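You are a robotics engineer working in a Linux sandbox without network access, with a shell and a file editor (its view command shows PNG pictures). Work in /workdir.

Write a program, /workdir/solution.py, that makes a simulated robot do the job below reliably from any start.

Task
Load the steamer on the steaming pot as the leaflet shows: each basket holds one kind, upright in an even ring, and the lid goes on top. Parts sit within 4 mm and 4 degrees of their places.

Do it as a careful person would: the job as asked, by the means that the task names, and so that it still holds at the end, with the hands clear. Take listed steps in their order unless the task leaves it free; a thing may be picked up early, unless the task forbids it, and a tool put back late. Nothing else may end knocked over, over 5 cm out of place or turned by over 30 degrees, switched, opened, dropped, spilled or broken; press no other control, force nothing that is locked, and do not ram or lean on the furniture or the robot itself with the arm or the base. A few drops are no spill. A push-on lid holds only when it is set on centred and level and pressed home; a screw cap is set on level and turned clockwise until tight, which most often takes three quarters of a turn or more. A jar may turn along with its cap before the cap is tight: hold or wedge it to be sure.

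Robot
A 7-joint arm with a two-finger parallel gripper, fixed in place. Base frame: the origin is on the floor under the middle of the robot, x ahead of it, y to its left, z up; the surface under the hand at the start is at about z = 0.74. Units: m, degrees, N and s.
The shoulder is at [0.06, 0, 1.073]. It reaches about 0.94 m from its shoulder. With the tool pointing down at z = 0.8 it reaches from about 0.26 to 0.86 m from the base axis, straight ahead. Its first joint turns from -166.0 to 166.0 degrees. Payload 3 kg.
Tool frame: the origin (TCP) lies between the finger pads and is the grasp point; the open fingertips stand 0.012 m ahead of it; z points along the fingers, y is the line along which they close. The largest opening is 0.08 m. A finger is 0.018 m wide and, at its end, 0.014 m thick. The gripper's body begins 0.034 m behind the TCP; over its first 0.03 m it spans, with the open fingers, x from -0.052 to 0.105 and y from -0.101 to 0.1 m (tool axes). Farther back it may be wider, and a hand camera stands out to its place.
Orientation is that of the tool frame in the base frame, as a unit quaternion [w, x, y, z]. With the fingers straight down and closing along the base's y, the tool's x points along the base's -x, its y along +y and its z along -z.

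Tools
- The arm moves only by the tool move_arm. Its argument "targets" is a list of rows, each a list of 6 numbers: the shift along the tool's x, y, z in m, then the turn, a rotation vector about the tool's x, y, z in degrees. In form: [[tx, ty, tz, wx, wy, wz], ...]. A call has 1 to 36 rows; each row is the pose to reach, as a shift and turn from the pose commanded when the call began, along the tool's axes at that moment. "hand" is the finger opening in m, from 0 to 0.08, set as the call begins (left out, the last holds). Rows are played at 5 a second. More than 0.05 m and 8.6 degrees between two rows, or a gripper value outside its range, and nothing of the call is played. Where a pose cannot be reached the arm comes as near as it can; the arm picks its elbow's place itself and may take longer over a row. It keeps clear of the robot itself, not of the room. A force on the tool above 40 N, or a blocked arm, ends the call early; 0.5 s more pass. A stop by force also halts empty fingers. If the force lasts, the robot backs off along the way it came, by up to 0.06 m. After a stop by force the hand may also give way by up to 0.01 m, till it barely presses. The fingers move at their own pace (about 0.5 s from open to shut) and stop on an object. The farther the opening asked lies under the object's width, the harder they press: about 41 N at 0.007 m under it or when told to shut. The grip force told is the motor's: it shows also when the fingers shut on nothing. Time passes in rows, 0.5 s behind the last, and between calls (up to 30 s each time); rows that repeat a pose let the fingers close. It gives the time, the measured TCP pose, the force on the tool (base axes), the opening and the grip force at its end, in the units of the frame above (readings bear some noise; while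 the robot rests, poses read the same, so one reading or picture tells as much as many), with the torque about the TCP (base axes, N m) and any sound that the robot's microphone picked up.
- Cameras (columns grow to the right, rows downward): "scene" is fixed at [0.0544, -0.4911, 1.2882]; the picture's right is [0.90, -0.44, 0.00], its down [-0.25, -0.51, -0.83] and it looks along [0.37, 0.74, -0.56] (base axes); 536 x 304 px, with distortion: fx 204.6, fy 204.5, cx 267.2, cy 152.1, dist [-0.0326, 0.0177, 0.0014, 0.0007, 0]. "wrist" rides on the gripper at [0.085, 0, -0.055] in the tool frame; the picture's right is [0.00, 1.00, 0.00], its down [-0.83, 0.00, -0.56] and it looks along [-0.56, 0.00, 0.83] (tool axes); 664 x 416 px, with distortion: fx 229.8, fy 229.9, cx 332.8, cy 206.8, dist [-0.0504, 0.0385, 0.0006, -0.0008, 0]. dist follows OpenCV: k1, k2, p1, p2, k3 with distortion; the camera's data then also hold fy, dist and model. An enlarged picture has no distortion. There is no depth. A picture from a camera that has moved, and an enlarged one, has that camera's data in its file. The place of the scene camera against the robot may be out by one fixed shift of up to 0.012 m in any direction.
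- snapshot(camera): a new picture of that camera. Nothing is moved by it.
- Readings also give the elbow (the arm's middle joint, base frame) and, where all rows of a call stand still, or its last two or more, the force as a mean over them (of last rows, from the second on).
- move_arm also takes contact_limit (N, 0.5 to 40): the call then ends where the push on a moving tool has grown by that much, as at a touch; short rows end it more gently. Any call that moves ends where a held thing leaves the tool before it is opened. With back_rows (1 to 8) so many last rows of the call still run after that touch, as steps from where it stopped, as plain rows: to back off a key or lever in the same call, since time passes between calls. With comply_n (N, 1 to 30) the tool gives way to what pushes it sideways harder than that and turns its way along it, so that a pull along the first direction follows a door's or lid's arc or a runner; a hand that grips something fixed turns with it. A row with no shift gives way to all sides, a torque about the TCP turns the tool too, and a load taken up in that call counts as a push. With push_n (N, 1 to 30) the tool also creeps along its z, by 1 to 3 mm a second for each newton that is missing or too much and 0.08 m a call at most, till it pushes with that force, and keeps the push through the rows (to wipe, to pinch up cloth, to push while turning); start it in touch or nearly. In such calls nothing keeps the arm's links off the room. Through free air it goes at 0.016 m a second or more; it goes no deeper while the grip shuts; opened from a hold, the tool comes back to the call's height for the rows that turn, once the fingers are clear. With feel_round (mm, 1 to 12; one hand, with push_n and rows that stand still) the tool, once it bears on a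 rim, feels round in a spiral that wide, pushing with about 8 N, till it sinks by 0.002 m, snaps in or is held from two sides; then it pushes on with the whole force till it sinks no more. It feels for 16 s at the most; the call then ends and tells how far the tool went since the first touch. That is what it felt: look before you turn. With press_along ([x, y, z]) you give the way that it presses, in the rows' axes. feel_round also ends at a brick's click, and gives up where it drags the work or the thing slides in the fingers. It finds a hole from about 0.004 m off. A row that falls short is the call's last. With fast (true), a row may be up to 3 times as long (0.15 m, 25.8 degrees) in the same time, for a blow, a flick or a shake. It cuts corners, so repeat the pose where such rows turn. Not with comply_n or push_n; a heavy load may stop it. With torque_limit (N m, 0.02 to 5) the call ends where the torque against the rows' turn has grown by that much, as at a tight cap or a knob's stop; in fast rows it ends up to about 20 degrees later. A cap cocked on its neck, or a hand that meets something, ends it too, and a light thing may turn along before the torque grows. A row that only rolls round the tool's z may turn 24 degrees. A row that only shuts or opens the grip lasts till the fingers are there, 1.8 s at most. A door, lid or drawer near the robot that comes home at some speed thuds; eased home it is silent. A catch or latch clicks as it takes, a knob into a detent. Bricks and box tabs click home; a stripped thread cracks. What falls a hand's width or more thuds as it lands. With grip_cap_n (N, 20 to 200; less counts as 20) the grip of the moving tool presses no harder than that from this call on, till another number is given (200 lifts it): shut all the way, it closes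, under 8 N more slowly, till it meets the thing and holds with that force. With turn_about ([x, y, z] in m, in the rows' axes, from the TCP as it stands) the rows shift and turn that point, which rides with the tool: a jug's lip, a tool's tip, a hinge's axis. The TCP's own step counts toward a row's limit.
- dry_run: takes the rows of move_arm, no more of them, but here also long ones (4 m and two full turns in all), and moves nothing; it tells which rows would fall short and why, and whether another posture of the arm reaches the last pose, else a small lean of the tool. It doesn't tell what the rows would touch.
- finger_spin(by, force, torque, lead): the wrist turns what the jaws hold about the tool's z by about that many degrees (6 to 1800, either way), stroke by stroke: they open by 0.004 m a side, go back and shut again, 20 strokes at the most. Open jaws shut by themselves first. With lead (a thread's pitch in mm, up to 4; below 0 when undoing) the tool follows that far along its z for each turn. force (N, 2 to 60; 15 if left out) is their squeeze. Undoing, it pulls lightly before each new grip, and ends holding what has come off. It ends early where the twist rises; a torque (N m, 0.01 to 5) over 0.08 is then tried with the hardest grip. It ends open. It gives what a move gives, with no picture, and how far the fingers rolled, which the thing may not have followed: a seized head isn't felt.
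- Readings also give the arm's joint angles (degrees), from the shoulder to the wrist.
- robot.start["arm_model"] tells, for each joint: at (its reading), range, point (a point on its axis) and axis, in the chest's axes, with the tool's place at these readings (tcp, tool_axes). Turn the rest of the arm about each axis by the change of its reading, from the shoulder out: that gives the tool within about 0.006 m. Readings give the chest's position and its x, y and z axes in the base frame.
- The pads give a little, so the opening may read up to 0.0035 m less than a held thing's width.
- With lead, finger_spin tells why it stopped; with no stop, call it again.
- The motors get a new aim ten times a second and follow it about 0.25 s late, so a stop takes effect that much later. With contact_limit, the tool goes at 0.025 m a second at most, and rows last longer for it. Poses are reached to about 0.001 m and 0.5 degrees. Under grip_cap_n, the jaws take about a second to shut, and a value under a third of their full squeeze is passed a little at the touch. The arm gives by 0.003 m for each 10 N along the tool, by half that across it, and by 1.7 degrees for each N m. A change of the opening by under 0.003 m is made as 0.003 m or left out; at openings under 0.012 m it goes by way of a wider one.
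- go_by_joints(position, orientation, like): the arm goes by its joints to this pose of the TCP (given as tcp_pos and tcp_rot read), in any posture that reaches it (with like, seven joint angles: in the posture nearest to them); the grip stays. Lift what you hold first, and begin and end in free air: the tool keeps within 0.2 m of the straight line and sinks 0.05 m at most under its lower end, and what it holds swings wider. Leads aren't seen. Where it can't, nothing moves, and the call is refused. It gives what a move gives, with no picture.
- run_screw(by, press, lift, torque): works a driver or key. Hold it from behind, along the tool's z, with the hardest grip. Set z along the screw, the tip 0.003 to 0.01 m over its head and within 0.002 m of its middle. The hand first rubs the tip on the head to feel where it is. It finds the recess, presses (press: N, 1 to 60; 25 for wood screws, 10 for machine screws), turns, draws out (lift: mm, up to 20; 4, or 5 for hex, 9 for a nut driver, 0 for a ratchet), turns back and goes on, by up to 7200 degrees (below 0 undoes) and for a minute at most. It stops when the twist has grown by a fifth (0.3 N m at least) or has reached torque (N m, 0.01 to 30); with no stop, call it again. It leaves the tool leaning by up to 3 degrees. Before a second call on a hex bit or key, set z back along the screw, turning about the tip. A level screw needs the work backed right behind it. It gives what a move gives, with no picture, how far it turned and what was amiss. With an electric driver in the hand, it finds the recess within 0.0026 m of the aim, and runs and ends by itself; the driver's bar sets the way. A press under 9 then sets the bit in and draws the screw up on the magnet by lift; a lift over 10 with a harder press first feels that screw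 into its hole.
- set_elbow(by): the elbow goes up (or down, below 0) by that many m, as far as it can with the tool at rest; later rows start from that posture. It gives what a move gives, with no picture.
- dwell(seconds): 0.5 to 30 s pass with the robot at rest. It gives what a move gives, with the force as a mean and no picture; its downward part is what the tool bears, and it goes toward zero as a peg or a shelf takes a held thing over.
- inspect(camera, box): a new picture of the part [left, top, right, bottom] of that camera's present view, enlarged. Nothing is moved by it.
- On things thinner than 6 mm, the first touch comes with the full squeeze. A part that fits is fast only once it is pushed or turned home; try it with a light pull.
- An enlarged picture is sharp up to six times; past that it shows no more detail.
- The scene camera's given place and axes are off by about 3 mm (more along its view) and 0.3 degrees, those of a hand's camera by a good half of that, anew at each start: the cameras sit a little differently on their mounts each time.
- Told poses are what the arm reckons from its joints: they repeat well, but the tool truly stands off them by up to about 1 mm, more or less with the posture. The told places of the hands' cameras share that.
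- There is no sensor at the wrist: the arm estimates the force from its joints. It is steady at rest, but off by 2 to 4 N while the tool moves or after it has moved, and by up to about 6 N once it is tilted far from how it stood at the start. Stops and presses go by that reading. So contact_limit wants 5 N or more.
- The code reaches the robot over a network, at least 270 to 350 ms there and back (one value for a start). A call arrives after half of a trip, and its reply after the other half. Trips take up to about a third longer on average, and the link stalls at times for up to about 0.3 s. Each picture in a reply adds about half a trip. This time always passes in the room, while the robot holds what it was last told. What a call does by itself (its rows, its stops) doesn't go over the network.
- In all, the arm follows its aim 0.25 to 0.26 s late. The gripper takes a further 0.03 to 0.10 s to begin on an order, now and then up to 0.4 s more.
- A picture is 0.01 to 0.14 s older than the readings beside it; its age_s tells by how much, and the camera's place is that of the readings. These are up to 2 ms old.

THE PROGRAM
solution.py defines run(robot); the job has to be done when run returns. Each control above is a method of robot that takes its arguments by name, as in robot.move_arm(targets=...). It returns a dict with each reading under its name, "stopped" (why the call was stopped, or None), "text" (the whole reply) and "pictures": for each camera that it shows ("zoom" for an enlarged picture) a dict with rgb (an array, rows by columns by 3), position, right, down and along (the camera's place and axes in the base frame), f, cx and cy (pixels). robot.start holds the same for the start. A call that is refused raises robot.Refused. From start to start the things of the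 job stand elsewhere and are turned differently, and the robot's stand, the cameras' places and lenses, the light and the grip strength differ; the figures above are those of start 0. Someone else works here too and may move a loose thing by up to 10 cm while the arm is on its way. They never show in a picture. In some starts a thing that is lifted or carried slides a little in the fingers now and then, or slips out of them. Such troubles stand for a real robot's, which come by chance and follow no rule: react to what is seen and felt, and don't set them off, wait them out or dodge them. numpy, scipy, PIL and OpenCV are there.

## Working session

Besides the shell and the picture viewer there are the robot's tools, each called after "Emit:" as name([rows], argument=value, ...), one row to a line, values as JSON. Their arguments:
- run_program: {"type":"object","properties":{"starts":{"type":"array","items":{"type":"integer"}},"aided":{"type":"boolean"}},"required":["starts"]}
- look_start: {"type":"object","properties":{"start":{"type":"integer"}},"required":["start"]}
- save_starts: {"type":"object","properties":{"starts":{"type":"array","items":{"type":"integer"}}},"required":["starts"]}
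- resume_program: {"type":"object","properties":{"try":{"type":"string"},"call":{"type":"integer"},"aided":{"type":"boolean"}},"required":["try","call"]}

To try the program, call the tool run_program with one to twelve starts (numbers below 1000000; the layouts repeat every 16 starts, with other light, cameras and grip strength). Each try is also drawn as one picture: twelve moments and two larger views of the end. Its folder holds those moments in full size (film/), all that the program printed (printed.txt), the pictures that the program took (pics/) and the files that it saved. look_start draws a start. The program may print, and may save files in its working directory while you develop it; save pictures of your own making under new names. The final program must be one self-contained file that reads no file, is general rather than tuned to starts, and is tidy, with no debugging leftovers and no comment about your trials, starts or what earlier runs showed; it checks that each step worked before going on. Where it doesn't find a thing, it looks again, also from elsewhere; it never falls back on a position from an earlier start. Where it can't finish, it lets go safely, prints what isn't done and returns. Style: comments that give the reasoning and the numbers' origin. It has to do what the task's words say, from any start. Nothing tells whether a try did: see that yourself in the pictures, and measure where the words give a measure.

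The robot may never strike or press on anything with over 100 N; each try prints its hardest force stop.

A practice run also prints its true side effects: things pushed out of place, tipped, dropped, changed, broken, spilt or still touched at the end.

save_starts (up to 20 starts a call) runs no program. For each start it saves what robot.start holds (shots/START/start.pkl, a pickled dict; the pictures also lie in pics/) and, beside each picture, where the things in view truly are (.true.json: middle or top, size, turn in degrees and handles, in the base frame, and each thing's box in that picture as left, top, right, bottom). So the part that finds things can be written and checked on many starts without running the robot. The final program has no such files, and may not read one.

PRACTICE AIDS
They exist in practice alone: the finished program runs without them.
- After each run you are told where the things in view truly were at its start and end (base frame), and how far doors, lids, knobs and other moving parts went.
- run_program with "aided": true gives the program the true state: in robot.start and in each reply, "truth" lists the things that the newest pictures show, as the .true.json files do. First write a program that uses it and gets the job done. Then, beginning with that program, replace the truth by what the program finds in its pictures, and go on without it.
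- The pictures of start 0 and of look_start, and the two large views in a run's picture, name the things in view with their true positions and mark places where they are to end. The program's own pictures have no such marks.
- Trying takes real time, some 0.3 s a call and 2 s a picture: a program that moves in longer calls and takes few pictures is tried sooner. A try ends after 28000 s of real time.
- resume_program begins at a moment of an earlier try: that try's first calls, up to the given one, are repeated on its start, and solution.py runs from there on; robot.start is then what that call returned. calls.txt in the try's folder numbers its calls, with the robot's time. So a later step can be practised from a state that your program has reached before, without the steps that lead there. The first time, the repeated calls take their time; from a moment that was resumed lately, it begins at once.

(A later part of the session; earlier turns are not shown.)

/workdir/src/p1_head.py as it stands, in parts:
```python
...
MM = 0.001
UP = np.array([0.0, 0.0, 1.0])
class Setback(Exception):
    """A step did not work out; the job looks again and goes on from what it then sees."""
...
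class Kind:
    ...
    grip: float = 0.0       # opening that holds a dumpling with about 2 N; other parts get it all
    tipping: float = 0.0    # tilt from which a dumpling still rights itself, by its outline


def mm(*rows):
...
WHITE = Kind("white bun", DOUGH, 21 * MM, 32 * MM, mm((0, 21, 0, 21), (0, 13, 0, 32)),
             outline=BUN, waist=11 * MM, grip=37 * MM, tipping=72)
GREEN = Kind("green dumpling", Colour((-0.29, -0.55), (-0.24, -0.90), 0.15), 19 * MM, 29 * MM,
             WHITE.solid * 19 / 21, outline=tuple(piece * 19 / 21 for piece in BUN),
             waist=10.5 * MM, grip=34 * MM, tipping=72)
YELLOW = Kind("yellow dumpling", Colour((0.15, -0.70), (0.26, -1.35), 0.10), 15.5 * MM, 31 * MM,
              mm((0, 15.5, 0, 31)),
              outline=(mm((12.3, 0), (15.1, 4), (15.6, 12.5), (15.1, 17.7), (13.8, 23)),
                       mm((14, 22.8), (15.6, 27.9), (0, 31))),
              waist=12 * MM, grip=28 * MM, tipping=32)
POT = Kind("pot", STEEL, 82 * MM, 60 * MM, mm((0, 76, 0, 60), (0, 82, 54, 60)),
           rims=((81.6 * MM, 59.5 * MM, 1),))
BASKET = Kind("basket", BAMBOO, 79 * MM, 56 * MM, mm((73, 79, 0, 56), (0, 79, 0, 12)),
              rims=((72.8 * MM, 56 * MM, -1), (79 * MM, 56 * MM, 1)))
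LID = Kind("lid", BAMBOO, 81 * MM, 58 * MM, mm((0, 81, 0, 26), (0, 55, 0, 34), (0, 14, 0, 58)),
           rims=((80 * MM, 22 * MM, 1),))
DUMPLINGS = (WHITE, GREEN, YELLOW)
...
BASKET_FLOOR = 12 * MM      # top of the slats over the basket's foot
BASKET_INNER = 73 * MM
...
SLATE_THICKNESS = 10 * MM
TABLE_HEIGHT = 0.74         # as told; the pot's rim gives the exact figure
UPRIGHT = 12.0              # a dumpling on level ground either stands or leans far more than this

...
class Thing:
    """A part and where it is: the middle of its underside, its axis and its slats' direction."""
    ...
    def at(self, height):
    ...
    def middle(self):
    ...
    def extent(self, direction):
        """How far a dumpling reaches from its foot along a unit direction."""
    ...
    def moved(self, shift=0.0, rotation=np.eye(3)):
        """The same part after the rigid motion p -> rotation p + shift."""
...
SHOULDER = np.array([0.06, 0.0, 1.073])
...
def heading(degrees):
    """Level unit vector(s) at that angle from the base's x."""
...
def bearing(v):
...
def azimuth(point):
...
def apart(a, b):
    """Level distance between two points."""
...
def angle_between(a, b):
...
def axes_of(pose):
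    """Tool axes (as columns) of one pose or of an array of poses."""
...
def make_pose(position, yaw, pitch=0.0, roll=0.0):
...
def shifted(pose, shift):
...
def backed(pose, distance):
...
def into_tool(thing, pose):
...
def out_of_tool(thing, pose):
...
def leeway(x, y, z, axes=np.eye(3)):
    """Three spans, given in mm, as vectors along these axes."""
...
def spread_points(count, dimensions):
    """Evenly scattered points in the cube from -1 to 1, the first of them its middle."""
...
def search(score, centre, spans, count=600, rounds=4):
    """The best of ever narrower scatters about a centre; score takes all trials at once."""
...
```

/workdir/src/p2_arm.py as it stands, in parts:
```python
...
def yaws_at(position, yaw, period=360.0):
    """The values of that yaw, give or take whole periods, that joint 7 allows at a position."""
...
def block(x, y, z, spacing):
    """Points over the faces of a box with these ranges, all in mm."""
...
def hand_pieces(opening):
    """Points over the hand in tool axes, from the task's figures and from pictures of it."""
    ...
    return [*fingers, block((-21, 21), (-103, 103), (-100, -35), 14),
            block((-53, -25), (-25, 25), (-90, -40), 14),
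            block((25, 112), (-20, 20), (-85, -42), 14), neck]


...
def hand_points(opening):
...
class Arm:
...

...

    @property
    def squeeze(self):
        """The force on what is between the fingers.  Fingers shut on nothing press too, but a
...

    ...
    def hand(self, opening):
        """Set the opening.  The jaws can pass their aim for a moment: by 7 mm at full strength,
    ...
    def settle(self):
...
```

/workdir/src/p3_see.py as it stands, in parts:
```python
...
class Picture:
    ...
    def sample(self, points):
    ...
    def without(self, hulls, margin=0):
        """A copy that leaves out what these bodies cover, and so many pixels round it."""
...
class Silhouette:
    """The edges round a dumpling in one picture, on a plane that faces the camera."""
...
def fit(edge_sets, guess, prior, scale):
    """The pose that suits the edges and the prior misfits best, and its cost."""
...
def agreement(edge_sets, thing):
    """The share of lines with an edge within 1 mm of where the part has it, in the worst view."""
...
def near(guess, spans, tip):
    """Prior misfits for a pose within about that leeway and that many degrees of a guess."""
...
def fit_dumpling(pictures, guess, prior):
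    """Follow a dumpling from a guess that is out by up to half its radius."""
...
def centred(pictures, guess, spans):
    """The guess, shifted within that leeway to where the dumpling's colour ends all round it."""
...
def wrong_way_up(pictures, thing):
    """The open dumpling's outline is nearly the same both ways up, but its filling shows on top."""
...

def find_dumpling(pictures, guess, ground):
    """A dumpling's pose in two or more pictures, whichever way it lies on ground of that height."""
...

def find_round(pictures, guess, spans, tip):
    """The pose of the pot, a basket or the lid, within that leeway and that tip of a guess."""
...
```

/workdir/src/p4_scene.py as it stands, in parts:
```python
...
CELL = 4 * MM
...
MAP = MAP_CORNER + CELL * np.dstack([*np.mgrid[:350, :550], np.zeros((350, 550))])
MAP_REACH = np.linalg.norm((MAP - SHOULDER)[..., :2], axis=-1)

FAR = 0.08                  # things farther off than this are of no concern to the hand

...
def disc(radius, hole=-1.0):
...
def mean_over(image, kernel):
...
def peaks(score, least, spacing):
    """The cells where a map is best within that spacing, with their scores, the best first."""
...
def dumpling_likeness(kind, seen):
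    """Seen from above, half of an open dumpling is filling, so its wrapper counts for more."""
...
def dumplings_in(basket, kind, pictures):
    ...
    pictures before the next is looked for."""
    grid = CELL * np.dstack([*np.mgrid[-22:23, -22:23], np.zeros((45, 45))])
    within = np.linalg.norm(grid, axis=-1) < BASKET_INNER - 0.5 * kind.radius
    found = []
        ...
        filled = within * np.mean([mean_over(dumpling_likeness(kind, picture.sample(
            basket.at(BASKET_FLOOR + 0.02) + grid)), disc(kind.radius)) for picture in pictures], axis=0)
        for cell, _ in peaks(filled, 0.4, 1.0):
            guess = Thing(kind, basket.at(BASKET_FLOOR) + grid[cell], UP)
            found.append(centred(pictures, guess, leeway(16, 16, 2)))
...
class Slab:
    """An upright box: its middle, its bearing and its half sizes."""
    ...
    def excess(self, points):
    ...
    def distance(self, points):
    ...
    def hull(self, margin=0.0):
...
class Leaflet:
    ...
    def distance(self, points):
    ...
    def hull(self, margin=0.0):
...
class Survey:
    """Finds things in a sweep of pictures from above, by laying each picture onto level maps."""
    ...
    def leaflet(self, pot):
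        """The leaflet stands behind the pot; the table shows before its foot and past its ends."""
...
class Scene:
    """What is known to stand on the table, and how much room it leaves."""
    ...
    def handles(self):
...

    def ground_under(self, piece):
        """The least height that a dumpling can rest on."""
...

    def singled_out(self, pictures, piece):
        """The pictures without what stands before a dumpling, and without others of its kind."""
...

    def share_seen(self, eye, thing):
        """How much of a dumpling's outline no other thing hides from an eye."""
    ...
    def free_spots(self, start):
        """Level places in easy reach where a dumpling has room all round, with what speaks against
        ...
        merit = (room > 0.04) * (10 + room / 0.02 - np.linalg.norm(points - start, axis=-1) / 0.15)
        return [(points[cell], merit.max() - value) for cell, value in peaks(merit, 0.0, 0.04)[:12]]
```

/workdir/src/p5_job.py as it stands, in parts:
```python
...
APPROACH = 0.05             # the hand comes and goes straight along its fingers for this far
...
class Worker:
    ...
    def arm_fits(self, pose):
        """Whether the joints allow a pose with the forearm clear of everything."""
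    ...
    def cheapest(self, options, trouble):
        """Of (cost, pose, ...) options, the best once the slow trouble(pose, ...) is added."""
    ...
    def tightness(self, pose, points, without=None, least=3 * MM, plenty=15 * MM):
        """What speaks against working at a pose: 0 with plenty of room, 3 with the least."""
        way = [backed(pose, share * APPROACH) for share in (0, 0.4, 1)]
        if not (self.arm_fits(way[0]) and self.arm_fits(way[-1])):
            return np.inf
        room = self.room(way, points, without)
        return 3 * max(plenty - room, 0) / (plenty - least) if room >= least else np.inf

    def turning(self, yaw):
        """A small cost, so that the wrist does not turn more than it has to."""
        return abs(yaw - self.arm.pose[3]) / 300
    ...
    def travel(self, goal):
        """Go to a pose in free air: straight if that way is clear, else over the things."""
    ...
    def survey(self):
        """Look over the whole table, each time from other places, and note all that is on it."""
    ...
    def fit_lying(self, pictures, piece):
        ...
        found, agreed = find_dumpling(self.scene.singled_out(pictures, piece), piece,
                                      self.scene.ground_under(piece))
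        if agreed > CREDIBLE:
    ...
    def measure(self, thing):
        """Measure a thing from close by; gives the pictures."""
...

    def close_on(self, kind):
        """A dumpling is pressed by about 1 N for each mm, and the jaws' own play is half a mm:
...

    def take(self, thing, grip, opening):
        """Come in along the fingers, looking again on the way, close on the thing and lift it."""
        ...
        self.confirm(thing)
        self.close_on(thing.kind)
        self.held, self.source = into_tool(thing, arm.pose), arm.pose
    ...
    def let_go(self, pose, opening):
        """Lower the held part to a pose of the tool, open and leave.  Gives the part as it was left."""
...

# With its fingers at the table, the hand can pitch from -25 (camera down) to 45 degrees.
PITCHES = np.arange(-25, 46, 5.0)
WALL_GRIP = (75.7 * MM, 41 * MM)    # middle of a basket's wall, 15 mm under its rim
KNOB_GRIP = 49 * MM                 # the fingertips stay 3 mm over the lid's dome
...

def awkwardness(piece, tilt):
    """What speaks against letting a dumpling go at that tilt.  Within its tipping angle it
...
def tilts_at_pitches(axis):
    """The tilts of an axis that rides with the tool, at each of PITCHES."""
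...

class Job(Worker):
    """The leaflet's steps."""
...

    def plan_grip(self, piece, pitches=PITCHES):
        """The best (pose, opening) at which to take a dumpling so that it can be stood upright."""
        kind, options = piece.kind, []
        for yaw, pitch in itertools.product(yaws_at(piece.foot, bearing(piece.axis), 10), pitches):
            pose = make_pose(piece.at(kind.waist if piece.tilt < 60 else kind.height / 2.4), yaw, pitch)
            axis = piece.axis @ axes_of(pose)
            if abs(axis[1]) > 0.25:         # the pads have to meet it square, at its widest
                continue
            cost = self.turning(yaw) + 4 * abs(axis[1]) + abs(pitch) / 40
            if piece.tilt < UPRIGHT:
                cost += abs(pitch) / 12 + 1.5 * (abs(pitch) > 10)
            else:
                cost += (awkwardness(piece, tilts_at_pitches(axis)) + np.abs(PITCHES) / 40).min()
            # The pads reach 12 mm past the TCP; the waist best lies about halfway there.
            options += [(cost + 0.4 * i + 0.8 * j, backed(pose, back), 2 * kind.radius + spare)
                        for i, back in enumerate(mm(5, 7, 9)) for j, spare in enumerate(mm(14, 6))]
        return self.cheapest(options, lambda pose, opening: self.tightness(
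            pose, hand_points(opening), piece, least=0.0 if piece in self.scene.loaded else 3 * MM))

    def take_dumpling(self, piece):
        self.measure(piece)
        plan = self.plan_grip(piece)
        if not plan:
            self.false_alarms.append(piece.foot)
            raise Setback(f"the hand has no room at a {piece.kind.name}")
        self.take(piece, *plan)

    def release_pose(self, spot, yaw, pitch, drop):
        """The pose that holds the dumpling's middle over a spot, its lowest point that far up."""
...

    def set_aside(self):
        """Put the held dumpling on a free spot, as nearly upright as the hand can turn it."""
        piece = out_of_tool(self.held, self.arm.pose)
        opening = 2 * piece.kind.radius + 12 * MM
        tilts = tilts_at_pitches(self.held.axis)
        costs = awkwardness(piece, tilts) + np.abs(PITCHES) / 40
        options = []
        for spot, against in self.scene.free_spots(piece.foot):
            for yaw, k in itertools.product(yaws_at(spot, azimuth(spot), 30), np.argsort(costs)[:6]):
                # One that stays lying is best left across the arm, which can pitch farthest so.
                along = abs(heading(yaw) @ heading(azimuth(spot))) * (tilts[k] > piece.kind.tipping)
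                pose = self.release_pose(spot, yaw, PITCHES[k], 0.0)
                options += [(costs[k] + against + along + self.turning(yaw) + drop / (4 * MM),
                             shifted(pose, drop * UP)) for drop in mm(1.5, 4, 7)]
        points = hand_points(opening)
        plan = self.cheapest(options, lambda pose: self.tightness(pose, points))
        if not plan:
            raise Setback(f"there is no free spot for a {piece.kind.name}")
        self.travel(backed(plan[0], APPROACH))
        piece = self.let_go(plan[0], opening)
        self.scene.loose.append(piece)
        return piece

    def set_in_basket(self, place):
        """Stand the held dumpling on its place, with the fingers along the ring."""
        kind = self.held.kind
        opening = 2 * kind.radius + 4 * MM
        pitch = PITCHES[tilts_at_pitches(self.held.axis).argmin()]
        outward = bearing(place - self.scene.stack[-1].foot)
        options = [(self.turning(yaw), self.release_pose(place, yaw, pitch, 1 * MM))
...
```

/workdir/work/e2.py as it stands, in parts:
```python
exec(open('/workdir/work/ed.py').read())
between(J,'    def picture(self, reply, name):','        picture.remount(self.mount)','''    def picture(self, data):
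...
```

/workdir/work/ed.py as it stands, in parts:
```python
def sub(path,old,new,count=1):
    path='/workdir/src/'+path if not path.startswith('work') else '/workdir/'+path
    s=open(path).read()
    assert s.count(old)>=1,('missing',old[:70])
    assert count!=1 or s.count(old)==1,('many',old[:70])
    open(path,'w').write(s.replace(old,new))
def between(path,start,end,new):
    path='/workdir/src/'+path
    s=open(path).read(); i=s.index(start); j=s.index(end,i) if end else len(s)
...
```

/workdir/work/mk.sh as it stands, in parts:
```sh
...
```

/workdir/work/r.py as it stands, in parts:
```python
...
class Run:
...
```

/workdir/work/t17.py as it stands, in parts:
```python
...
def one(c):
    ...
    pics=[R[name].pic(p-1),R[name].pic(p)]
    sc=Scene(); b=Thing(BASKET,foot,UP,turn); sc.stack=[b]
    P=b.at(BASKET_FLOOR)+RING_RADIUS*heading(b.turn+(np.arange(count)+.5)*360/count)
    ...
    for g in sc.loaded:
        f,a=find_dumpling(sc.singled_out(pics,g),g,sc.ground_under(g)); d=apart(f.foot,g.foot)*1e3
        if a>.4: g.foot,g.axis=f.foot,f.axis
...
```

```bash
cd /workdir && cp -r src work/src_018 && cat > work/e19.py <<'E'
exec(open('/workdir/work/ed.py').read())
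between(S,'def find_dumpling(','def find_round(','''def find_dumpling(pictures, guess, ground_under):
    """A dumpling's pose in two or more pictures, whichever way it lies.

    A bun's outline changes little as it tips, even end over end, but its middle rises by up to
    10 mm; so it is held to rest on the ground.  ground_under(point) gives that ground's least
    and greatest height.
    """
    kind = guess.kind

    def posed(middle, axis):
        return Thing(kind, middle - 0.45 * kind.height * axis, axis)

    def gap(thing):
        return thing.lowest - np.clip(thing.lowest, ground[0] - 1 * MM, ground[1] + 1 * MM)

    def resting_near(start, tip):
        prior = near(start, leeway(10, 10, 10), tip)
        return lambda thing: np.r_[prior(thing), gap(thing) / (0.3 * MM)]

    def cost(thing, scale):
        misfits = np.concatenate([edges.misfits(thing) for edges in edge_sets])
        return (np.log1p((misfits / scale) ** 2).sum() / max(len(misfits), 1)
                + 0.5 * wrong_way_up(pictures, thing))

    afloat = centred(pictures, posed(guess.middle, UP), leeway(18, 18, 10))
    afloat, agreed_afloat = fit_dumpling(pictures, afloat, near(afloat, leeway(10, 10, 10), 0.3))
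    ground = ground_under(afloat.middle)
    edge_sets = [Silhouette(picture, afloat) for picture in pictures]

    heights, turns = spread_points(200, 2).T
    axes = heading(180 * turns) * np.sqrt(1 - heights ** 2)[:, None] + heights[:, None] * UP
    trials = [posed(afloat.middle, axis) for axis in [UP, *axes]]
    standing, *trials = [trial.moved(-gap(trial) * UP) for trial in trials]
    starts = []
    for trial in sorted(trials, key=lambda thing: cost(thing, 1.5 * MM)):
        if len(starts) < 6 and all(angle_between(trial.axis, s.axis) > 35 for s in starts):
            starts.append(trial)
    fits = [fit(edge_sets, start, resting_near(start, 60), 0.7 * MM)[0] for start in starts]
    best = min(fits, key=lambda thing: cost(thing, 0.5 * MM))
    standing, _ = fit(edge_sets, standing, resting_near(standing, 0.3), 0.5 * MM)
    if best.tilt < UPRIGHT or cost(standing, 0.5 * MM) < cost(best, 0.5 * MM) + 0.05:
        best, agreed = standing, agreement(edge_sets, standing)
    else:
        best, agreed = fit_dumpling(pictures, best, resting_near(best, 60))
    # One that has fallen onto others does not touch the ground.
    return (afloat, agreed_afloat) if agreed_afloat > agreed + 0.3 else (best, agreed)


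''')
between(C,'    def ground_under(','    def singled_out(','''    def ground_under(self, middle):
        """The least and the greatest height of a dumpling's lowest point.  With its middle past
        the slate's edge, it tips till it touches the table."""
        for thing in self.loose + self.stack[-1:]:
            if thing.kind is BASKET and apart(middle, thing.foot) < BASKET_INNER:
                return thing.foot[2] + BASKET_FLOOR + np.zeros(2)
        past = self.slate.excess(middle)[:2].max()
        return self.height + SLATE_THICKNESS * (past < mm(-7, 7))

''')
sub(J,'''self.scene.ground_under(piece))''','''self.scene.ground_under)''')
E
python3 work/e19.py
cat > work/t19.py <<'E'
exec(open('/workdir/work/r.py').read())
import sys
from multiprocessing import Pool
def head(name):
    l=[x for x in open('/workdir/runs/%s/dev.txt'%name) if 'SURVEY' in x][0]
    return vec(re.search(r'mount \[([^\]]*)\]',l)[1])*MM,int(re.search(r' p(\d+)',l)[1]),float(re.search(r' h (\S+)',l)[1])*MM
def slate(name):
    f='/workdir/work/slate_%s.pkl'%name
    if not os.path.exists(f):
        s=Survey([R[name].pic(n) for n in range(1,head(name)[1]-5)],head(name)[2]).slate(); pickle.dump((s.middle,s.turn,s.half),open(f,'wb'))
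    return Slab(*pickle.load(open(f,'rb')))
def cases(name):
    out=[]; basket=None
    for l in open('/workdir/runs/%s/dev.txt'%name):
        m=re.search(r'measure basket \[([^\]]*)\]',l)
        if m and vec(m[1])[2]>770: basket=vec(m[1])*MM
        m=re.search(r'p(\d+) measure (white|green|yellow) +\[([^\]]*)\] tilt (\S+) turn \S+ ag (\S+) +\| err \[([^\]]*)\] true tilt (\S+)',l)
        if m: out.append((name,int(m[1]),m[2],vec(m[3])*MM,float(m[4]),float(m[5]),vec(m[6])*MM,float(m[7]),basket))
    return out
names=sys.argv[1].split(','); R={k:Run(k,head(k)[0]) for k in names}; SL={k:slate(k) for k in names}
def blank(P): return P.without([P.pose[:3]+piece[piece[:,2]>-45*MM]@axes_of(P.pose).T for o in (.04,.05,.056) for piece in hand_pieces(o)[:5]],7)
def one(c):
    name,p,k,foot,tilt,ag,err,tt,basket=c; kind=dict(white=WHITE,green=GREEN,yellow=YELLOW)[k]
    pics=[blank(R[name].pic(p-1)),blank(R[name].pic(p))]
    sc=Scene(); sc.height=head(name)[2]; sc.slate=SL[name]; sc.stack=[Thing(BASKET,basket,UP)] if basket is not None else [Thing(POT,np.zeros(3),UP)]
    g=Thing(kind,foot.copy(),UP); g.foot[2]=sc.ground_under(foot)[0]
    t0=time.time(); f,a=find_dumpling(pics,g,sc.ground_under)
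    truez=foot[2]+kind.height/2*np.cos(np.radians(tilt))-err[2]
    e=f.at(kind.height/2)-np.r_[(foot-err)[:2],truez]
    if tilt>2: e[:2]=0
    bad=abs(f.tilt-tt)>8 or np.abs(e).max()>.0018 or a<.6
    return bad or (tt>0 and 'v' in sys.argv[2:]),'%s p%d %s tt %.0f was %.0f/%.2f now %.0f/%.2f err %s ground %s %.1fs'%(name,p,k,tt,tilt,ag,f.tilt,a,e*1e3,(sc.ground_under(f.middle)-sc.height)*1e3,time.time()-t0)
if __name__=='__main__':
    C=[c for k in names for c in cases(k) if 't' not in sys.argv[2:] or c[7]>0]
    with Pool(2) as pool: res=pool.map(one,C)
    for b,r in res:
        if b: print(r)
    print(len(res))
E
time python3 work/t19.py 018_start9 v t
```

```text
018_start9 p22 green tt 27 was 29/1.00 now 29/1.00 err [ 0.    0.   -0.15] ground [0. 0.] 0.4s
018_start9 p26 green tt 135 was 135/1.00 now 134/1.00 err [0.   0.   0.61] ground [0. 0.] 0.4s
018_start9 p79 white tt 27 was 28/1.00 now 28/1.00 err [0.   0.   0.58] ground [0. 0.] 0.4s
018_start9 p120 green tt 135 was 114/0.81 now 135/1.00 err [0.  0.  0.2] ground [10. 10.] 0.4s
018_start9 p124 green tt 135 was 38/0.47 now 135/1.00 err [ 0.    0.   -0.12] ground [10. 10.] 0.4s
018_start9 p128 green tt 135 was 87/0.42 now 135/1.00 err [ 0.    0.   -0.18] ground [10. 10.] 0.4s
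018_start9 p132 green tt 135 was 45/0.92 now 134/1.00 err [0.  0.  0.2] ground [10. 10.] 0.4s
018_start9 p136 green tt 135 was 50/0.69 now 134/1.00 err [0.   0.   0.13] ground [10. 10.] 0.4s
018_start9 p155 green tt 180 was 0/0.96 now 179/1.00 err [0.18 0.09 0.74] ground [10. 10.] 0.4s
018_start9 p176 green tt 180 was 0/0.83 now 176/1.00 err [-0.03  0.17  0.87] ground [0. 0.] 0.4s
018_start9 p185 green tt 180 was 0/0.96 now 179/1.00 err [ 0.45 -0.11  0.11] ground [111.6 111.6] 0.4s
018_start9 p194 green tt 180 was 0/0.90 now 176/0.82 err [ 0.42 -0.27  0.25] ground [111.5 111.5] 0.4s
018_start9 p202 green tt 180 was 0/0.97 now 179/1.00 err [ 0.32 -0.04  0.18] ground [111.3 111.3] 0.4s
018_start9 p211 green tt 180 was 19/0.82 now 177/0.82 err [0.   0.   0.25] ground [111.4 111.4] 0.4s
018_start9 p215 green tt 135 was 41/0.61 now 132/1.00 err [0.  0.  0.3] ground [0. 0.] 0.4s
018_start9 p237 green tt 135 was 42/0.86 now 136/1.00 err [ 0.   0.  -0.4] ground [0. 0.] 0.4s
018_start9 p241 green tt 135 was 50/1.00 now 133/1.00 err [0.   0.   0.05] ground [0. 0.] 0.4s
018_start9 p245 green tt 135 was 52/0.89 now 133/0.99 err [0.   0.   0.32] ground [0. 0.] 0.4s
018_start9 p249 green tt 135 was 131/1.00 now 132/1.00 err [0.   0.   0.38] ground [0. 0.] 0.4s
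19
real	0m6.813s
user	0m10.643s
sys	0m0.376s
```

```bash
cd /workdir && time python3 work/t19.py 018_start9,018_start0,018_start5,018_start6,017_start2,017_start4,016_start4,015_start4 v; sed -i 's/sc.ground_under(g))/sc.ground_under)/; s/sc.stack=\[b\]/sc.stack=[b]; sc.slate=Slab(np.zeros(3),0,np.ones(3)*.01)/' work/t17.py; python3 work/t17.py 018_start0,018_start5 123 | cut -c1-200
```

```text
t0 p45 w 0.0s 
t0 p56 w 0.4s [-1.2 -0.1 -0.2] t0 a0.67 d3
t0 p74 w 0.4s [-1.2  0.2 -0. ] t0 a0.90 d3
t0 p81 w 0.7s [0.1 0.4 0.3] t0 a0.94 d2 [-0.9  0.4  0.3] t0 a0.74 d2
t0 p88 w 1.1s [0.  0.1 0. ] t0 a0.97 d1 [-0.3 -0.5  0.5] t0 a0.82 d2 [-1.1 -0.1 -0.2] t0 a0.68 d3
t0 p99 w 1.5s [-0.  -0.1  0.8] t0 a1.00 d1 [0.1 0.5 0.3] t0 a0.89 d2 [0.1 0.5 0.3] t0 a0.90 d2 [-1.   0.4  0.3] t0 a0.76 d3
t0 p113 g 0.0s 
t0 p120 g 0.4s [-0.7 -0.6 -1.1] t0 a0.99 d3
t0 p127 g 0.7s [-0.6 -0.2 -1. ] t0 a0.92 d2 [-0.5 -0.7 -1. ] t0 a0.96 d1
t0 p134 g 1.0s [-0.4  0.7 -0.6] t0 a0.96 d2 [-0.7 -0.4 -1.1] t0 a0.96 d2 [-0.5 -0.7 -0.9] t0 a0.86 d3
t0 p141 g 1.5s [-0.4  0.7 -0.6] t0 a0.94 d2 [ 0.8  0.1 -0.7] t0 a0.96 d2 [-0.8 -0.3 -1. ] t0 a0.93 d2 [-0.5 -0.8 -0.9] t0 a0.97 d3
t0 p150 y 0.0s 
t0 p157 y 0.5s [0.1 0.2 0.8] t0 a0.86 d6
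t0 p164 y 0.8s [0.5 0.  1. ] t0 a0.64 d3 [ 1.1 -0.1  1.1] t0 a0.67 d3
t0 p171 y 1.3s [-0.1 -0.   0.8] t0 a0.93 d6 [-0.4  0.1  1.1] t0 a0.83 d4 [0.9 0.1 0.8] t0 a0.86 d3
t0 p178 y 1.7s [ 1.2 -0.3  1.2] t0 a0.65 d4 [ 0.4 -0.   1.1] t0 a0.76 d3 [1.3 0.3 1.1] t0 a0.62 d6 [ 0.4 -0.1  1.3] t0 a0.60 d4
t0 p195 y 1.7s [ 0.7 -0.4  1.1] t0 a0.67 d4 [-0.3  0.   1. ] t0 a0.69 d4 [0.9 0.1 1.1] t0 a0.62 d3 [ 0.1 -0.3  1.3] t0 a0.61 d2
t0 p202 y 2.2s [0.4 0.2 1.1] t0 a0.90 d4 [-0.   0.4  1.1] t0 a0.88 d4 [-0.1  0.3  1.2] t0 a0.69 d3 [1.  0.1 1.1] t0 a0.72 d3 [1.  0.7 1.4] t0 a0.86 d5
t5 p46 w 0.0s 
t5 p53 w 0.4s [-1.1 -1.7  2.4] t14 a0.88 d3
t5 p60 w 0.7s [1.3 0.7 0.8] t0 a0.74 d2 [0.5 0.9 0.8] t0 a0.72 d3
t5 p67 w 1.1s [0.7 0.1 1.2] t0 a0.97 d1 [ 0.8 -0.4  1.1] t0 a0.92 d2 [-1.  -2.   2.6] t16 a0.83 d3
t5 p87 w 1.1s [ 1.2 -0.6  1.3] t0 a0.86 d2 [1.1 0.1 0.9] t0 a0.94 d2 [0.5 0.2 1. ] t0 a0.67 d3
t5 p94 w 1.5s [ 1.3 -0.1  1.2] t0 a0.99 d1 [-0.1  1.3  1.1] t0 a0.94 d3 [1.2 0.6 0.8] t0 a0.76 d2 [0.4 0.9 1. ] t0 a0.75 d2
t5 p108 g 0.0s 
t5 p115 g 0.4s [ 0.3  1.2 -0.9] t0 a0.71 d3
t5 p122 g 0.7s [ 0.2  0.9 -0.2] t0 a0.71 d2 [ 0.8 -1.2 -0.3] t0 a0.88 d0
t5 p129 g 1.1s [0.9 0.6 0.2] t0 a0.97 d0 [ 1.  -0.9 -0.3] t0 a0.93 d1 [ 0.5  1.1 -0.5] t0 a0.79 d2
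t5 p136 g 1.5s [1.  0.6 0.4] t0 a0.99 d1 [ 0.2  0.8 -0.4] t0 a0.71 d2 [ 0.8 -1.2 -0.3] t0 a0.90 d2 [ 1.1  0.3 -0.4] t0 a0.76 d2
t5 p150 y 0.0s 
t5 p157 y 0.4s [1.  0.4 1.2] t0 a0.92 d1
t5 p164 y 0.9s [ 1.  -0.5  1.4] t0 a0.75 d4 [1.3 0.3 1.3] t0 a0.58 d2
t5 p175 y 1.3s [0.4 0.8 1.3] t0 a0.78 d3 [0.8 0.6 1.1] t0 a0.89 d1 [ 0.7 -0.2  1.2] t0 a0.78 d3
t5 p182 y 1.8s [ 1.2 -0.8  1.3] t0 a0.79 d5 [0.8 0.3 1.3] t0 a0.72 d3 [1.1 0.4 1.2] t0 a0.65 d2 [0.6 0.5 1.2] t0 a0.53 d3
t5 p189 y 2.3s [0.6 0.7 1.2] t0 a0.85 d4 [0.6 0.7 1.4] t0 a0.89 d5 [0.6 1.2 1.5] t0 a0.60 d3 [0.9 0.  1.1] t0 a0.72 d3 [0.9 1.  1.2] t0 a0.81 d5Traceback (most recent call last):
  File "/workdir/work/t19.py", line 20, in <module>
    names=sys.argv[1].split(','); R={k:Run(k,head(k)[0]) for k in names}; SL={k:slate(k) for k in names}
                                             ~~~~^^^
  File "/workdir/work/t19.py", line 5, in head
    l=[x for x in open('/workdir/runs/%s/dev.txt'%name) if 'SURVEY' in x][0]
      ~~~~~~~~~~~~~~~~~~~~~~~~~~~~~~~~~~~~~~~~~~~~~~~~~~~~~~~~~~~~~~~~~~~^^^
IndexError: list index out of range

real	0m1.641s
user	0m1.664s
sys	0m0.128s
```

```bash
cd /workdir && grep -c SURVEY runs/01[4-8]*/dev.txt; time python3 work/t19.py 018_start9,018_start0,018_start5,018_start6,017_start2,017_start4 v | grep -v start9
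```

```text
runs/014_start4/dev.txt:0
runs/015_start4/dev.txt:0
runs/016_start4/dev.txt:0
runs/017_start2/dev.txt:6
runs/017_start4/dev.txt:1
runs/018_start0/dev.txt:3
runs/018_start5/dev.txt:2
runs/018_start6/dev.txt:4
runs/018_start9/dev.txt:5
018_start0 p22 white tt 39 was 38/1.00 now 37/1.00 err [0.   0.   0.19] ground [0. 0.] 0.4s
018_start0 p30 yellow tt 90 was 92/0.90 now 91/0.90 err [ 0.    0.   -0.62] ground [0. 0.] 0.5s
018_start0 p34 yellow tt 0 was 0/0.99 now 0/0.99 err [0.04 1.96 0.45] ground [0. 0.] 0.4s
018_start0 p51 white tt 0 was 0/1.00 now 0/1.00 err [-0.33  1.95  0.11] ground [0. 0.] 0.4s
018_start0 p90 white tt 0 was 0/0.97 now 0/0.97 err [-0.21  2.21 -0.16] ground [0. 0.] 0.4s
018_start5 p26 yellow tt 90 was 89/0.93 now 89/0.92 err [0.   0.   0.05] ground [0. 0.] 0.5s
018_start5 p166 yellow tt 90 was 89/0.96 now 89/0.96 err [0.   0.   0.43] ground [10. 10.] 0.5s
018_start6 p29 yellow tt 90 was 90/0.92 now 90/0.93 err [ 0.    0.   -0.67] ground [0. 0.] 0.5s
018_start6 p198 yellow tt 90 was 88/0.87 now 88/0.57 err [ 0.    0.   -0.02] ground [10. 10.] 0.5s
018_start6 p202 yellow tt 90 was 90/0.99 now 90/0.99 err [ 0.    0.   -0.66] ground [10. 10.] 0.5s
018_start6 p206 yellow tt 90 was 90/0.96 now 91/0.96 err [ 0.    0.   -0.39] ground [10. 10.] 0.5s
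018_start6 p210 yellow tt 90 was 92/0.96 now 91/0.97 err [ 0.    0.   -0.75] ground [10. 10.] 0.5s
018_start6 p214 yellow tt 90 was 90/0.97 now 90/0.97 err [ 0.    0.   -0.13] ground [10. 10.] 0.6s
018_start6 p234 yellow tt 90 was 90/0.83 now 90/0.83 err [ 0.    0.   -0.59] ground [10. 10.] 0.6s
018_start6 p238 yellow tt 90 was 92/0.96 now 91/0.96 err [ 0.    0.   -0.68] ground [10. 10.] 0.6s
018_start6 p242 yellow tt 90 was 89/0.96 now 89/0.94 err [ 0.    0.   -0.47] ground [10. 10.] 0.5s
018_start6 p246 yellow tt 90 was 91/0.97 now 91/0.97 err [ 0.    0.   -0.76] ground [10. 10.] 0.5s
018_start6 p250 yellow tt 90 was 90/0.97 now 90/0.97 err [ 0.    0.   -0.74] ground [10. 10.] 0.5s
126
real	0m36.539s
user	1m2.703s
sys	0m0.792s
```

```bash
cd /workdir && cat > work/e20.py <<'E'
exec(open('/workdir/work/ed.py').read())
sub(H,'''    tipping: float = 0.0    # tilt from which a dumpling still rights itself, by its outline
''','''    tipping: float = 0.0    # tilt from which a dumpling still rights itself, by its outline
    lying: float = 0.0      # tilt at which it comes to rest otherwise
''')
sub(H,'grip=37 * MM, tipping=72)','grip=37 * MM, tipping=68, lying=135)')
sub(H,'grip=34 * MM, tipping=72)','grip=34 * MM, tipping=68, lying=135)')
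sub(H,'grip=28 * MM, tipping=32)','grip=28 * MM, tipping=32, lying=90)')
sub(H,'''    @property
    def lowest(self):''','''    def width(self, direction):
        """A dumpling's width between pads that close along that direction.  If they meet it
        nearly square to its axis, they turn it square."""
        if abs(direction @ self.axis) < SQUARE:
            return 2 * self.kind.radius
        return self.extent(direction) + self.extent(-direction)

    @property
    def lowest(self):''')
sub(H,'''UPRIGHT = 12.0 ''','''SQUARE = 0.25               # sine of the 15 degrees within which pads meet a dumpling square
UPRIGHT = 12.0 ''')
sub(A,'block((-53, -25), (-25, 25), (-90, -40), 14)','block((-53, -25), (-25, 25), (-90, -35), 14)')

sub(C,'''MAP_REACH = np.linalg.norm((MAP - SHOULDER)[..., :2], axis=-1)
''','''MAP_REACH = np.linalg.norm((MAP - SHOULDER)[..., :2], axis=-1)
NEARBY = CELL * np.dstack([*np.mgrid[-22:23, -22:23], np.zeros((45, 45))])      # a small map
''')
sub(C,'''    grid = CELL * np.dstack([*np.mgrid[-22:23, -22:23], np.zeros((45, 45))])
    within = np.linalg.norm(grid, axis=-1)''','''    within = np.linalg.norm(NEARBY, axis=-1)''')
sub(C,'''BASKET_FLOOR + 0.02) + grid)), disc''','''BASKET_FLOOR + 0.02) + NEARBY)), disc''')
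sub(C,'''basket.at(BASKET_FLOOR) + grid[cell], UP)''','''basket.at(BASKET_FLOOR) + NEARBY[cell], UP)''')
sub(C,'''    def share_seen(self''','''    def note_neighbours(self, piece, pictures):
        """Add the unknown dumplings that close pictures show round a piece: someone may have put
        one there since the survey."""
        known = [thing.hull(6 * MM) for thing in [self.leaflet, self.handles(), *self.stack, *self.loose]
                 if thing.distance(piece.middle) < 0.1]
        for kind in DUMPLINGS:
            like = 0.0
            for picture in pictures:
                seen = picture.without(known).sample(piece.middle + NEARBY)
                # The slate has a white bun's hue, but is no brighter than most of the picture.
                bright = seen[..., 0] > np.nanmedian(picture.colours[..., 0]) + 0.25
                like = np.maximum(like, dumpling_likeness(kind, seen) * (bright if kind is WHITE else 1))
            self.loose += [Thing(kind, np.r_[piece.middle[:2], piece.lowest] + NEARBY[cell], UP, score=0.0)
                           for cell, _ in peaks(mean_over(like, disc(kind.radius)), 0.4, 0.04)]

    def share_seen(self''')
sub(C,'peaks(merit, 0.0, 0.04)[:12]]','peaks(merit, 0.0, 0.04)[:20]]')

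sub(J,'''        if not (self.arm_fits(way[0]) and self.arm_fits(way[-1])):
            return np.inf
        room = self.room(way, points, without)
        return 3 * max(plenty - room, 0) / (plenty - least) if room >= least else np.inf
''','''        room = self.room(way, points, without)
        if room < least or not (self.arm_fits(way[0]) and self.arm_fits(way[-1])):
            return np.inf
        return 3 * max(plenty - room, 0) / (plenty - least)
''')
between(J,'    def close_on(','    def take(','''    def close_on(self, thing):
        """A dumpling is pressed by about 1 N for each mm, and the jaws' own play is half a mm:
        where the grip comes out too light, close again, tighter."""
        kind, grip = thing.kind, 0.0
        if kind in DUMPLINGS:
            grip = kind.grip + thing.width(axes_of(self.arm.pose)[:, 1]) - 2 * kind.radius
        for tighter in mm(0, 1, 2):
            self.arm.hand(max(grip - tighter, 0.0))
            self.arm.settle()
            if self.arm.squeeze > 1.2:
                return
            self.arm.hand(max(grip + 7 * MM, 0.02))
        raise Setback(f"the fingers missed the {kind.name}")

''')
sub(J,'self.close_on(thing.kind)','self.close_on(thing)')
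sub(J,'''# With its fingers at the table, the hand can pitch from -25 (camera down) to 45 degrees.
PITCHES = np.arange(-25, 46, 5.0)
''','''# With its fingers at the table, the hand can pitch from -25 (camera down) to 45 degrees, and a
# few millimetres higher up to 55.
PITCHES = np.arange(-25, 56, 5.0)
''')
between(J,'def awkwardness(','class Job(','''def awkwardness(piece):
    """What speaks against letting a dumpling, given in tool axes, go at each of PITCHES.  Within
    its tipping angle it rights itself; beyond that it is best laid on its side."""
    kind = piece.kind
    upward = np.array([axes_of(make_pose(UP, 0, pitch))[2] for pitch in PITCHES])
    tilts = np.degrees(np.arccos(np.clip(upward @ piece.axis, -1, 1)))
    return np.abs(PITCHES) / 40 + np.where(tilts < kind.tipping, 7 * (tilts / kind.tipping) ** 2,
                                           15 + np.abs(tilts - kind.lying) / 12)


''')
sub(J,'''    upward = np.array([axes_of(make_pose(UP, 0, pitch))[2] for pitch in PITCHES])
    tilts = np.degrees(np.arccos(np.clip(upward @ piece.axis, -1, 1)))
''','''    upward = axes_of(PITCHES[:, None] * [0, 0, 0, 0, 1, 0])[:, 2]
    tilts = np.degrees(np.arccos(np.clip(upward @ piece.axis, -1, 1)))
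''')
between(J,'    def plan_grip(','    def release_pose(','''    def plan_grip(self, piece, pitches=PITCHES):
        """The best (pose, opening) at which to take a dumpling so that it can be stood upright."""
        kind, options = piece.kind, []
        for yaw, pitch in itertools.product(yaws_at(piece.foot, bearing(piece.axis), 10), pitches):
            pose = make_pose(piece.at(kind.waist if piece.tilt < 60 else kind.height / 2.4), yaw, pitch)
            side = axes_of(pose)[:, 1]
            # Pads that do not meet it square hold it poorly; that serves only to get it clear.
            skew = abs(side @ piece.axis)
            cost = self.turning(yaw) + 4 * skew + 10 * (skew >= SQUARE) + abs(pitch) / 40
            if piece.tilt < UPRIGHT:
                cost += abs(pitch) / 12 + 1.5 * (abs(pitch) > 10)
            else:
                cost += awkwardness(into_tool(piece, pose)).min()
            # The pads reach 12 mm past the TCP; the waist best lies about halfway there.
            options += [(cost + 0.4 * i + 0.8 * j, backed(pose, back), piece.width(side) + spare)
                        for i, back in enumerate(mm(5, 7, 9)) for j, spare in enumerate(mm(14, 6))]
        return self.cheapest(options, lambda pose, opening: self.tightness(
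            pose, hand_points(opening), piece, least=0.0 if piece in self.scene.loaded else 3 * MM))

    def take_dumpling(self, piece):
        self.scene.note_neighbours(piece, self.measure(piece))
        plan = self.plan_grip(piece)
        if not plan:
            self.false_alarms.append(piece.foot)
            raise Setback(f"the hand has no room at a {piece.kind.name}")
        self.take(piece, *plan)

''')
between(J,'    def set_aside(','    def set_in_basket(','''    def set_aside(self):
        """Put the held dumpling on a free spot, as nearly upright as the hand can turn it."""
        opening = self.arm.opening + 16 * MM
        points, costs, options = hand_points(opening), awkwardness(self.held), []
        for spot, against in self.scene.free_spots(self.arm.pose[:3]):
            for yaw, k in itertools.product(yaws_at(spot, azimuth(spot), 30), np.argsort(costs)[:7]):
                pose = self.release_pose(spot, yaw, PITCHES[k], 0.0)
                options += [(costs[k] + against + self.turning(yaw) + drop / (4 * MM),
                             shifted(pose, drop * UP), spot) for drop in mm(1.5, 4, 7, 10)]

        def trouble(pose, spot):
            piece, cost = out_of_tool(self.held, pose), self.tightness(pose, points)
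            if piece.tilt < piece.kind.tipping or cost == np.inf:
                return cost
            # To stand it up from there, the hand will have to lean right over toward its top.
            return cost + min([10] + [
                self.tightness(make_pose(spot + 0.02 * UP, yaw, pitch), points)
                for turn, pitch in ((180, -25), (0, 45))
                for yaw in yaws_at(spot, bearing(piece.axis) + turn)])

        plan = self.cheapest(options, trouble)
        if not plan:
            raise Setback(f"there is no free spot for a {self.held.kind.name}")
        self.travel(backed(plan[0], APPROACH))
        piece = self.let_go(plan[0], opening)
        self.scene.loose.append(piece)
        return piece

''')
sub(J,'''        pitch = PITCHES[tilts_at_pitches(self.held.axis).argmin()]
''','''        pitch = min(PITCHES, key=lambda pitch: out_of_tool(self.held, make_pose(UP, 0, pitch)).tilt)
''')
E
python3 work/e20.py && sh work/mk.sh && grep -n "tilts_at\|PITCHES" src/*.py
cat > work/t20.py <<'E'
exec(open('/workdir/work/t19.py').read().split('def one(c)')[0])
K=dict(w=WHITE,g=GREEN,y=YELLOW,b=BASKET,l=LID)
def run_one(name):
    out=[]; sc=Scene(); sc.height=head(name)[2]; sc.slate=SL[name]
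    L=open('/workdir/runs/%s/dev.txt'%name).read().split('\n'); n=0
    for i,l in enumerate(L):
        if 'SURVEY' in l:
            if not sc.stack:
                m=re.search(r'pot \[([^\]]*)\] tilt \S+ turn (\S+)',l); sc.stack=[Thing(POT,vec(m[1])*MM,UP,float(m[2]))]
                sc.leaflet=Survey([R[name].pic(n) for n in range(1,head(name)[1]-5)],sc.height).leaflet(sc.stack[0])
            sc.loose=[Thing(K[k],np.array([int(x)*MM,int(y)*MM,sc.height]),UP) for k,x,y in re.findall(r'(\w)\((-?\d+),(-?\d+)\)',L[i+1])]
            for t in sc.loose: t.foot[2]+=.01*(sc.slate.distance(t.foot)<=0)
        if 'STACKED' in l: sc.stack.append(Thing(BASKET,sc.stack[-1].at(.05),UP))
        m=re.search(r'let go \[[^\]]*\] (white|green|yellow) +\[([^\]]*)\]',l)
        if m and vec(m[2])[2]<790: sc.loose.append(Thing(K[m[1][0]],vec(m[2])*MM*[1,1,0]+.75*UP,UP))
        m=re.search(r'p(\d+) measure (white|green|yellow) +\[([^\]]*)\]',l)
        if m:
            p=int(m[1]); pics=[blank(R[name].pic(p-1)),blank(R[name].pic(p))]; foot=vec(m[3])*MM
            g=Thing(K[m[2][0]],foot.copy(),UP); g.foot[2]=sc.ground_under(foot)[0]
            f,a=find_dumpling(pics,g,sc.ground_under)
            keep=[t for t in sc.loose if not(t.kind is f.kind and apart(t.foot,f.middle)<.03)]
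            sc.loose=keep+[f]; t0=time.time(); sc.note_neighbours(f,pics); n+=1
            for t in sc.loose[len(keep)+1:]: out.append('%s p%d at %s: %s %s %.2fs'%(name,p,f.foot*1e3,t.kind.name,t.foot*1e3,time.time()-t0))
            sc.loose=keep+([f] if not any('took' in x for x in L[i+1:i+6]) else [])
    return out+[str(n)]
if __name__=='__main__':
    with Pool(2) as pool:
        for r in pool.map(run_one,names): print('\n'.join(r))
E
time python3 work/t20.py 018_start9,018_start0,018_start5,018_start6,017_start2,017_start4
```

```text
1952 solution.py
src/p5_job.py:371:PITCHES = np.arange(-25, 56, 5.0)
src/p5_job.py:386:    """What speaks against letting a dumpling, given in tool axes, go at each of PITCHES.  Within
src/p5_job.py:389:    upward = axes_of(PITCHES[:, None] * [0, 0, 0, 0, 1, 0])[:, 2]
src/p5_job.py:391:    return np.abs(PITCHES) / 40 + np.where(tilts < kind.tipping, 7 * (tilts / kind.tipping) ** 2,
src/p5_job.py:400:    def plan_grip(self, piece, pitches=PITCHES):
src/p5_job.py:438:                pose = self.release_pose(spot, yaw, PITCHES[k], 0.0)
src/p5_job.py:464:        pitch = min(PITCHES, key=lambda pitch: out_of_tool(self.held, make_pose(UP, 0, pitch)).tilt)
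018_start9 p155 at [666.22 260.26 779.24]: white bun [682.18 176.11 750.25] 0.02s
29
018_start0 p22 at [701.99 -93.36 749.52]: yellow dumpling [ 733.74 -172.61  740.03] 0.02s
018_start0 p94 at [ 667.74 -195.8   749.73]: yellow dumpling [ 755.72 -255.77  749.69] 0.02s
018_start0 p129 at [ 374.18 -154.35  740.04]: white bun [406.17 -66.32 740.01] 0.02s
018_start0 p173 at [ 432.29 -347.74  750.06]: yellow dumpling [ 400.29 -435.74  750.06] 0.02s
19
018_start5 p48 at [268.47 218.93 740.31]: green dumpling [204.48 306.92 740.3 ] 0.02s
018_start5 p55 at [605.98 226.22 750.54]: white bun [669.98 314.24 750.52] 0.02s
17
018_start6 p25 at [498.59 260.6  749.96]: yellow dumpling [526.59 348.61 749.96] 0.03s
018_start6 p58 at [628.05 295.7  749.11]: white bun [672.09 239.69 749.07] 0.03s
018_start6 p65 at [433.46 172.56 739.78]: yellow dumpling [501.49 228.56 739.75] 0.03s
018_start6 p88 at [551.84 225.7  749.76]: yellow dumpling [507.85 221.69 749.74] 0.03s
018_start6 p107 at [551.41 225.72 749.42]: white bun [463.42 205.72 749.41] 0.02s
018_start6 p161 at [356.62 217.95 739.8 ]: white bun [336.63 305.93 739.79] 0.02s
018_start6 p170 at [503.79 421.18 899.97]: white bun [571.79 441.18 899.97] 0.02s
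018_start6 p214 at [669.78 238.41 764.78]: white bun [628.32 339.25 749.22] 0.02s
018_start6 p242 at [681.03 202.18 764.32]: white bun [644.32 303.31 748.88] 0.03s
018_start6 p250 at [687.53 175.33 764.33]: white bun [655.46 276.67 748.63] 0.02s
28
017_start2 p35 at [506.13 362.49 749.63]: white bun [590.09 322.47 749.58] 0.03s
017_start2 p35 at [506.13 362.49 749.63]: white bun [594.09 278.47 749.58] 0.03s
017_start2 p91 at [318.57 217.28 739.3 ]: white bun [230.59 229.27 739.29] 0.02s
20
017_start4 p22 at [261.77 219.19 739.97]: white bun [225.79 155.19 739.95] 0.02s
017_start4 p22 at [261.77 219.19 739.97]: white bun [173.79 219.19 739.95] 0.02s
017_start4 p35 at [480.36 275.52 750.1 ]: white bun [488.33 187.51 750.07] 0.03s
017_start4 p49 at [370.16 112.35 740.27]: white bun [310.18  72.33 740.24] 0.02s
017_start4 p56 at [410.45  56.34 740.25]: white bun [362.48  16.32 740.21] 0.03s
017_start4 p56 at [410.45  56.34 740.25]: yellow dumpling [322.48 128.32 740.21] 0.03s
017_start4 p83 at [358.32 192.53 749.87]: yellow dumpling [438.33 124.51 749.84] 0.02s
017_start4 p90 at [556.06 318.14 750.12]: white bun [520.06 230.14 750.12] 0.02s
017_start4 p113 at [312.78 140.66 740.33]: white bun [284.78  92.65 740.33] 0.03s
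16
real	0m38.069s
user	1m5.526s
sys	0m0.698s
```

```bash
cd /workdir && python3 work/pv.py 018_start6:57,58 017_start4:48,49,112,113
```

```text
[(415, 664, 3), (415, 664, 3), (415, 664, 3), (415, 664, 3), (415, 664, 3), (415, 664, 3)]
```

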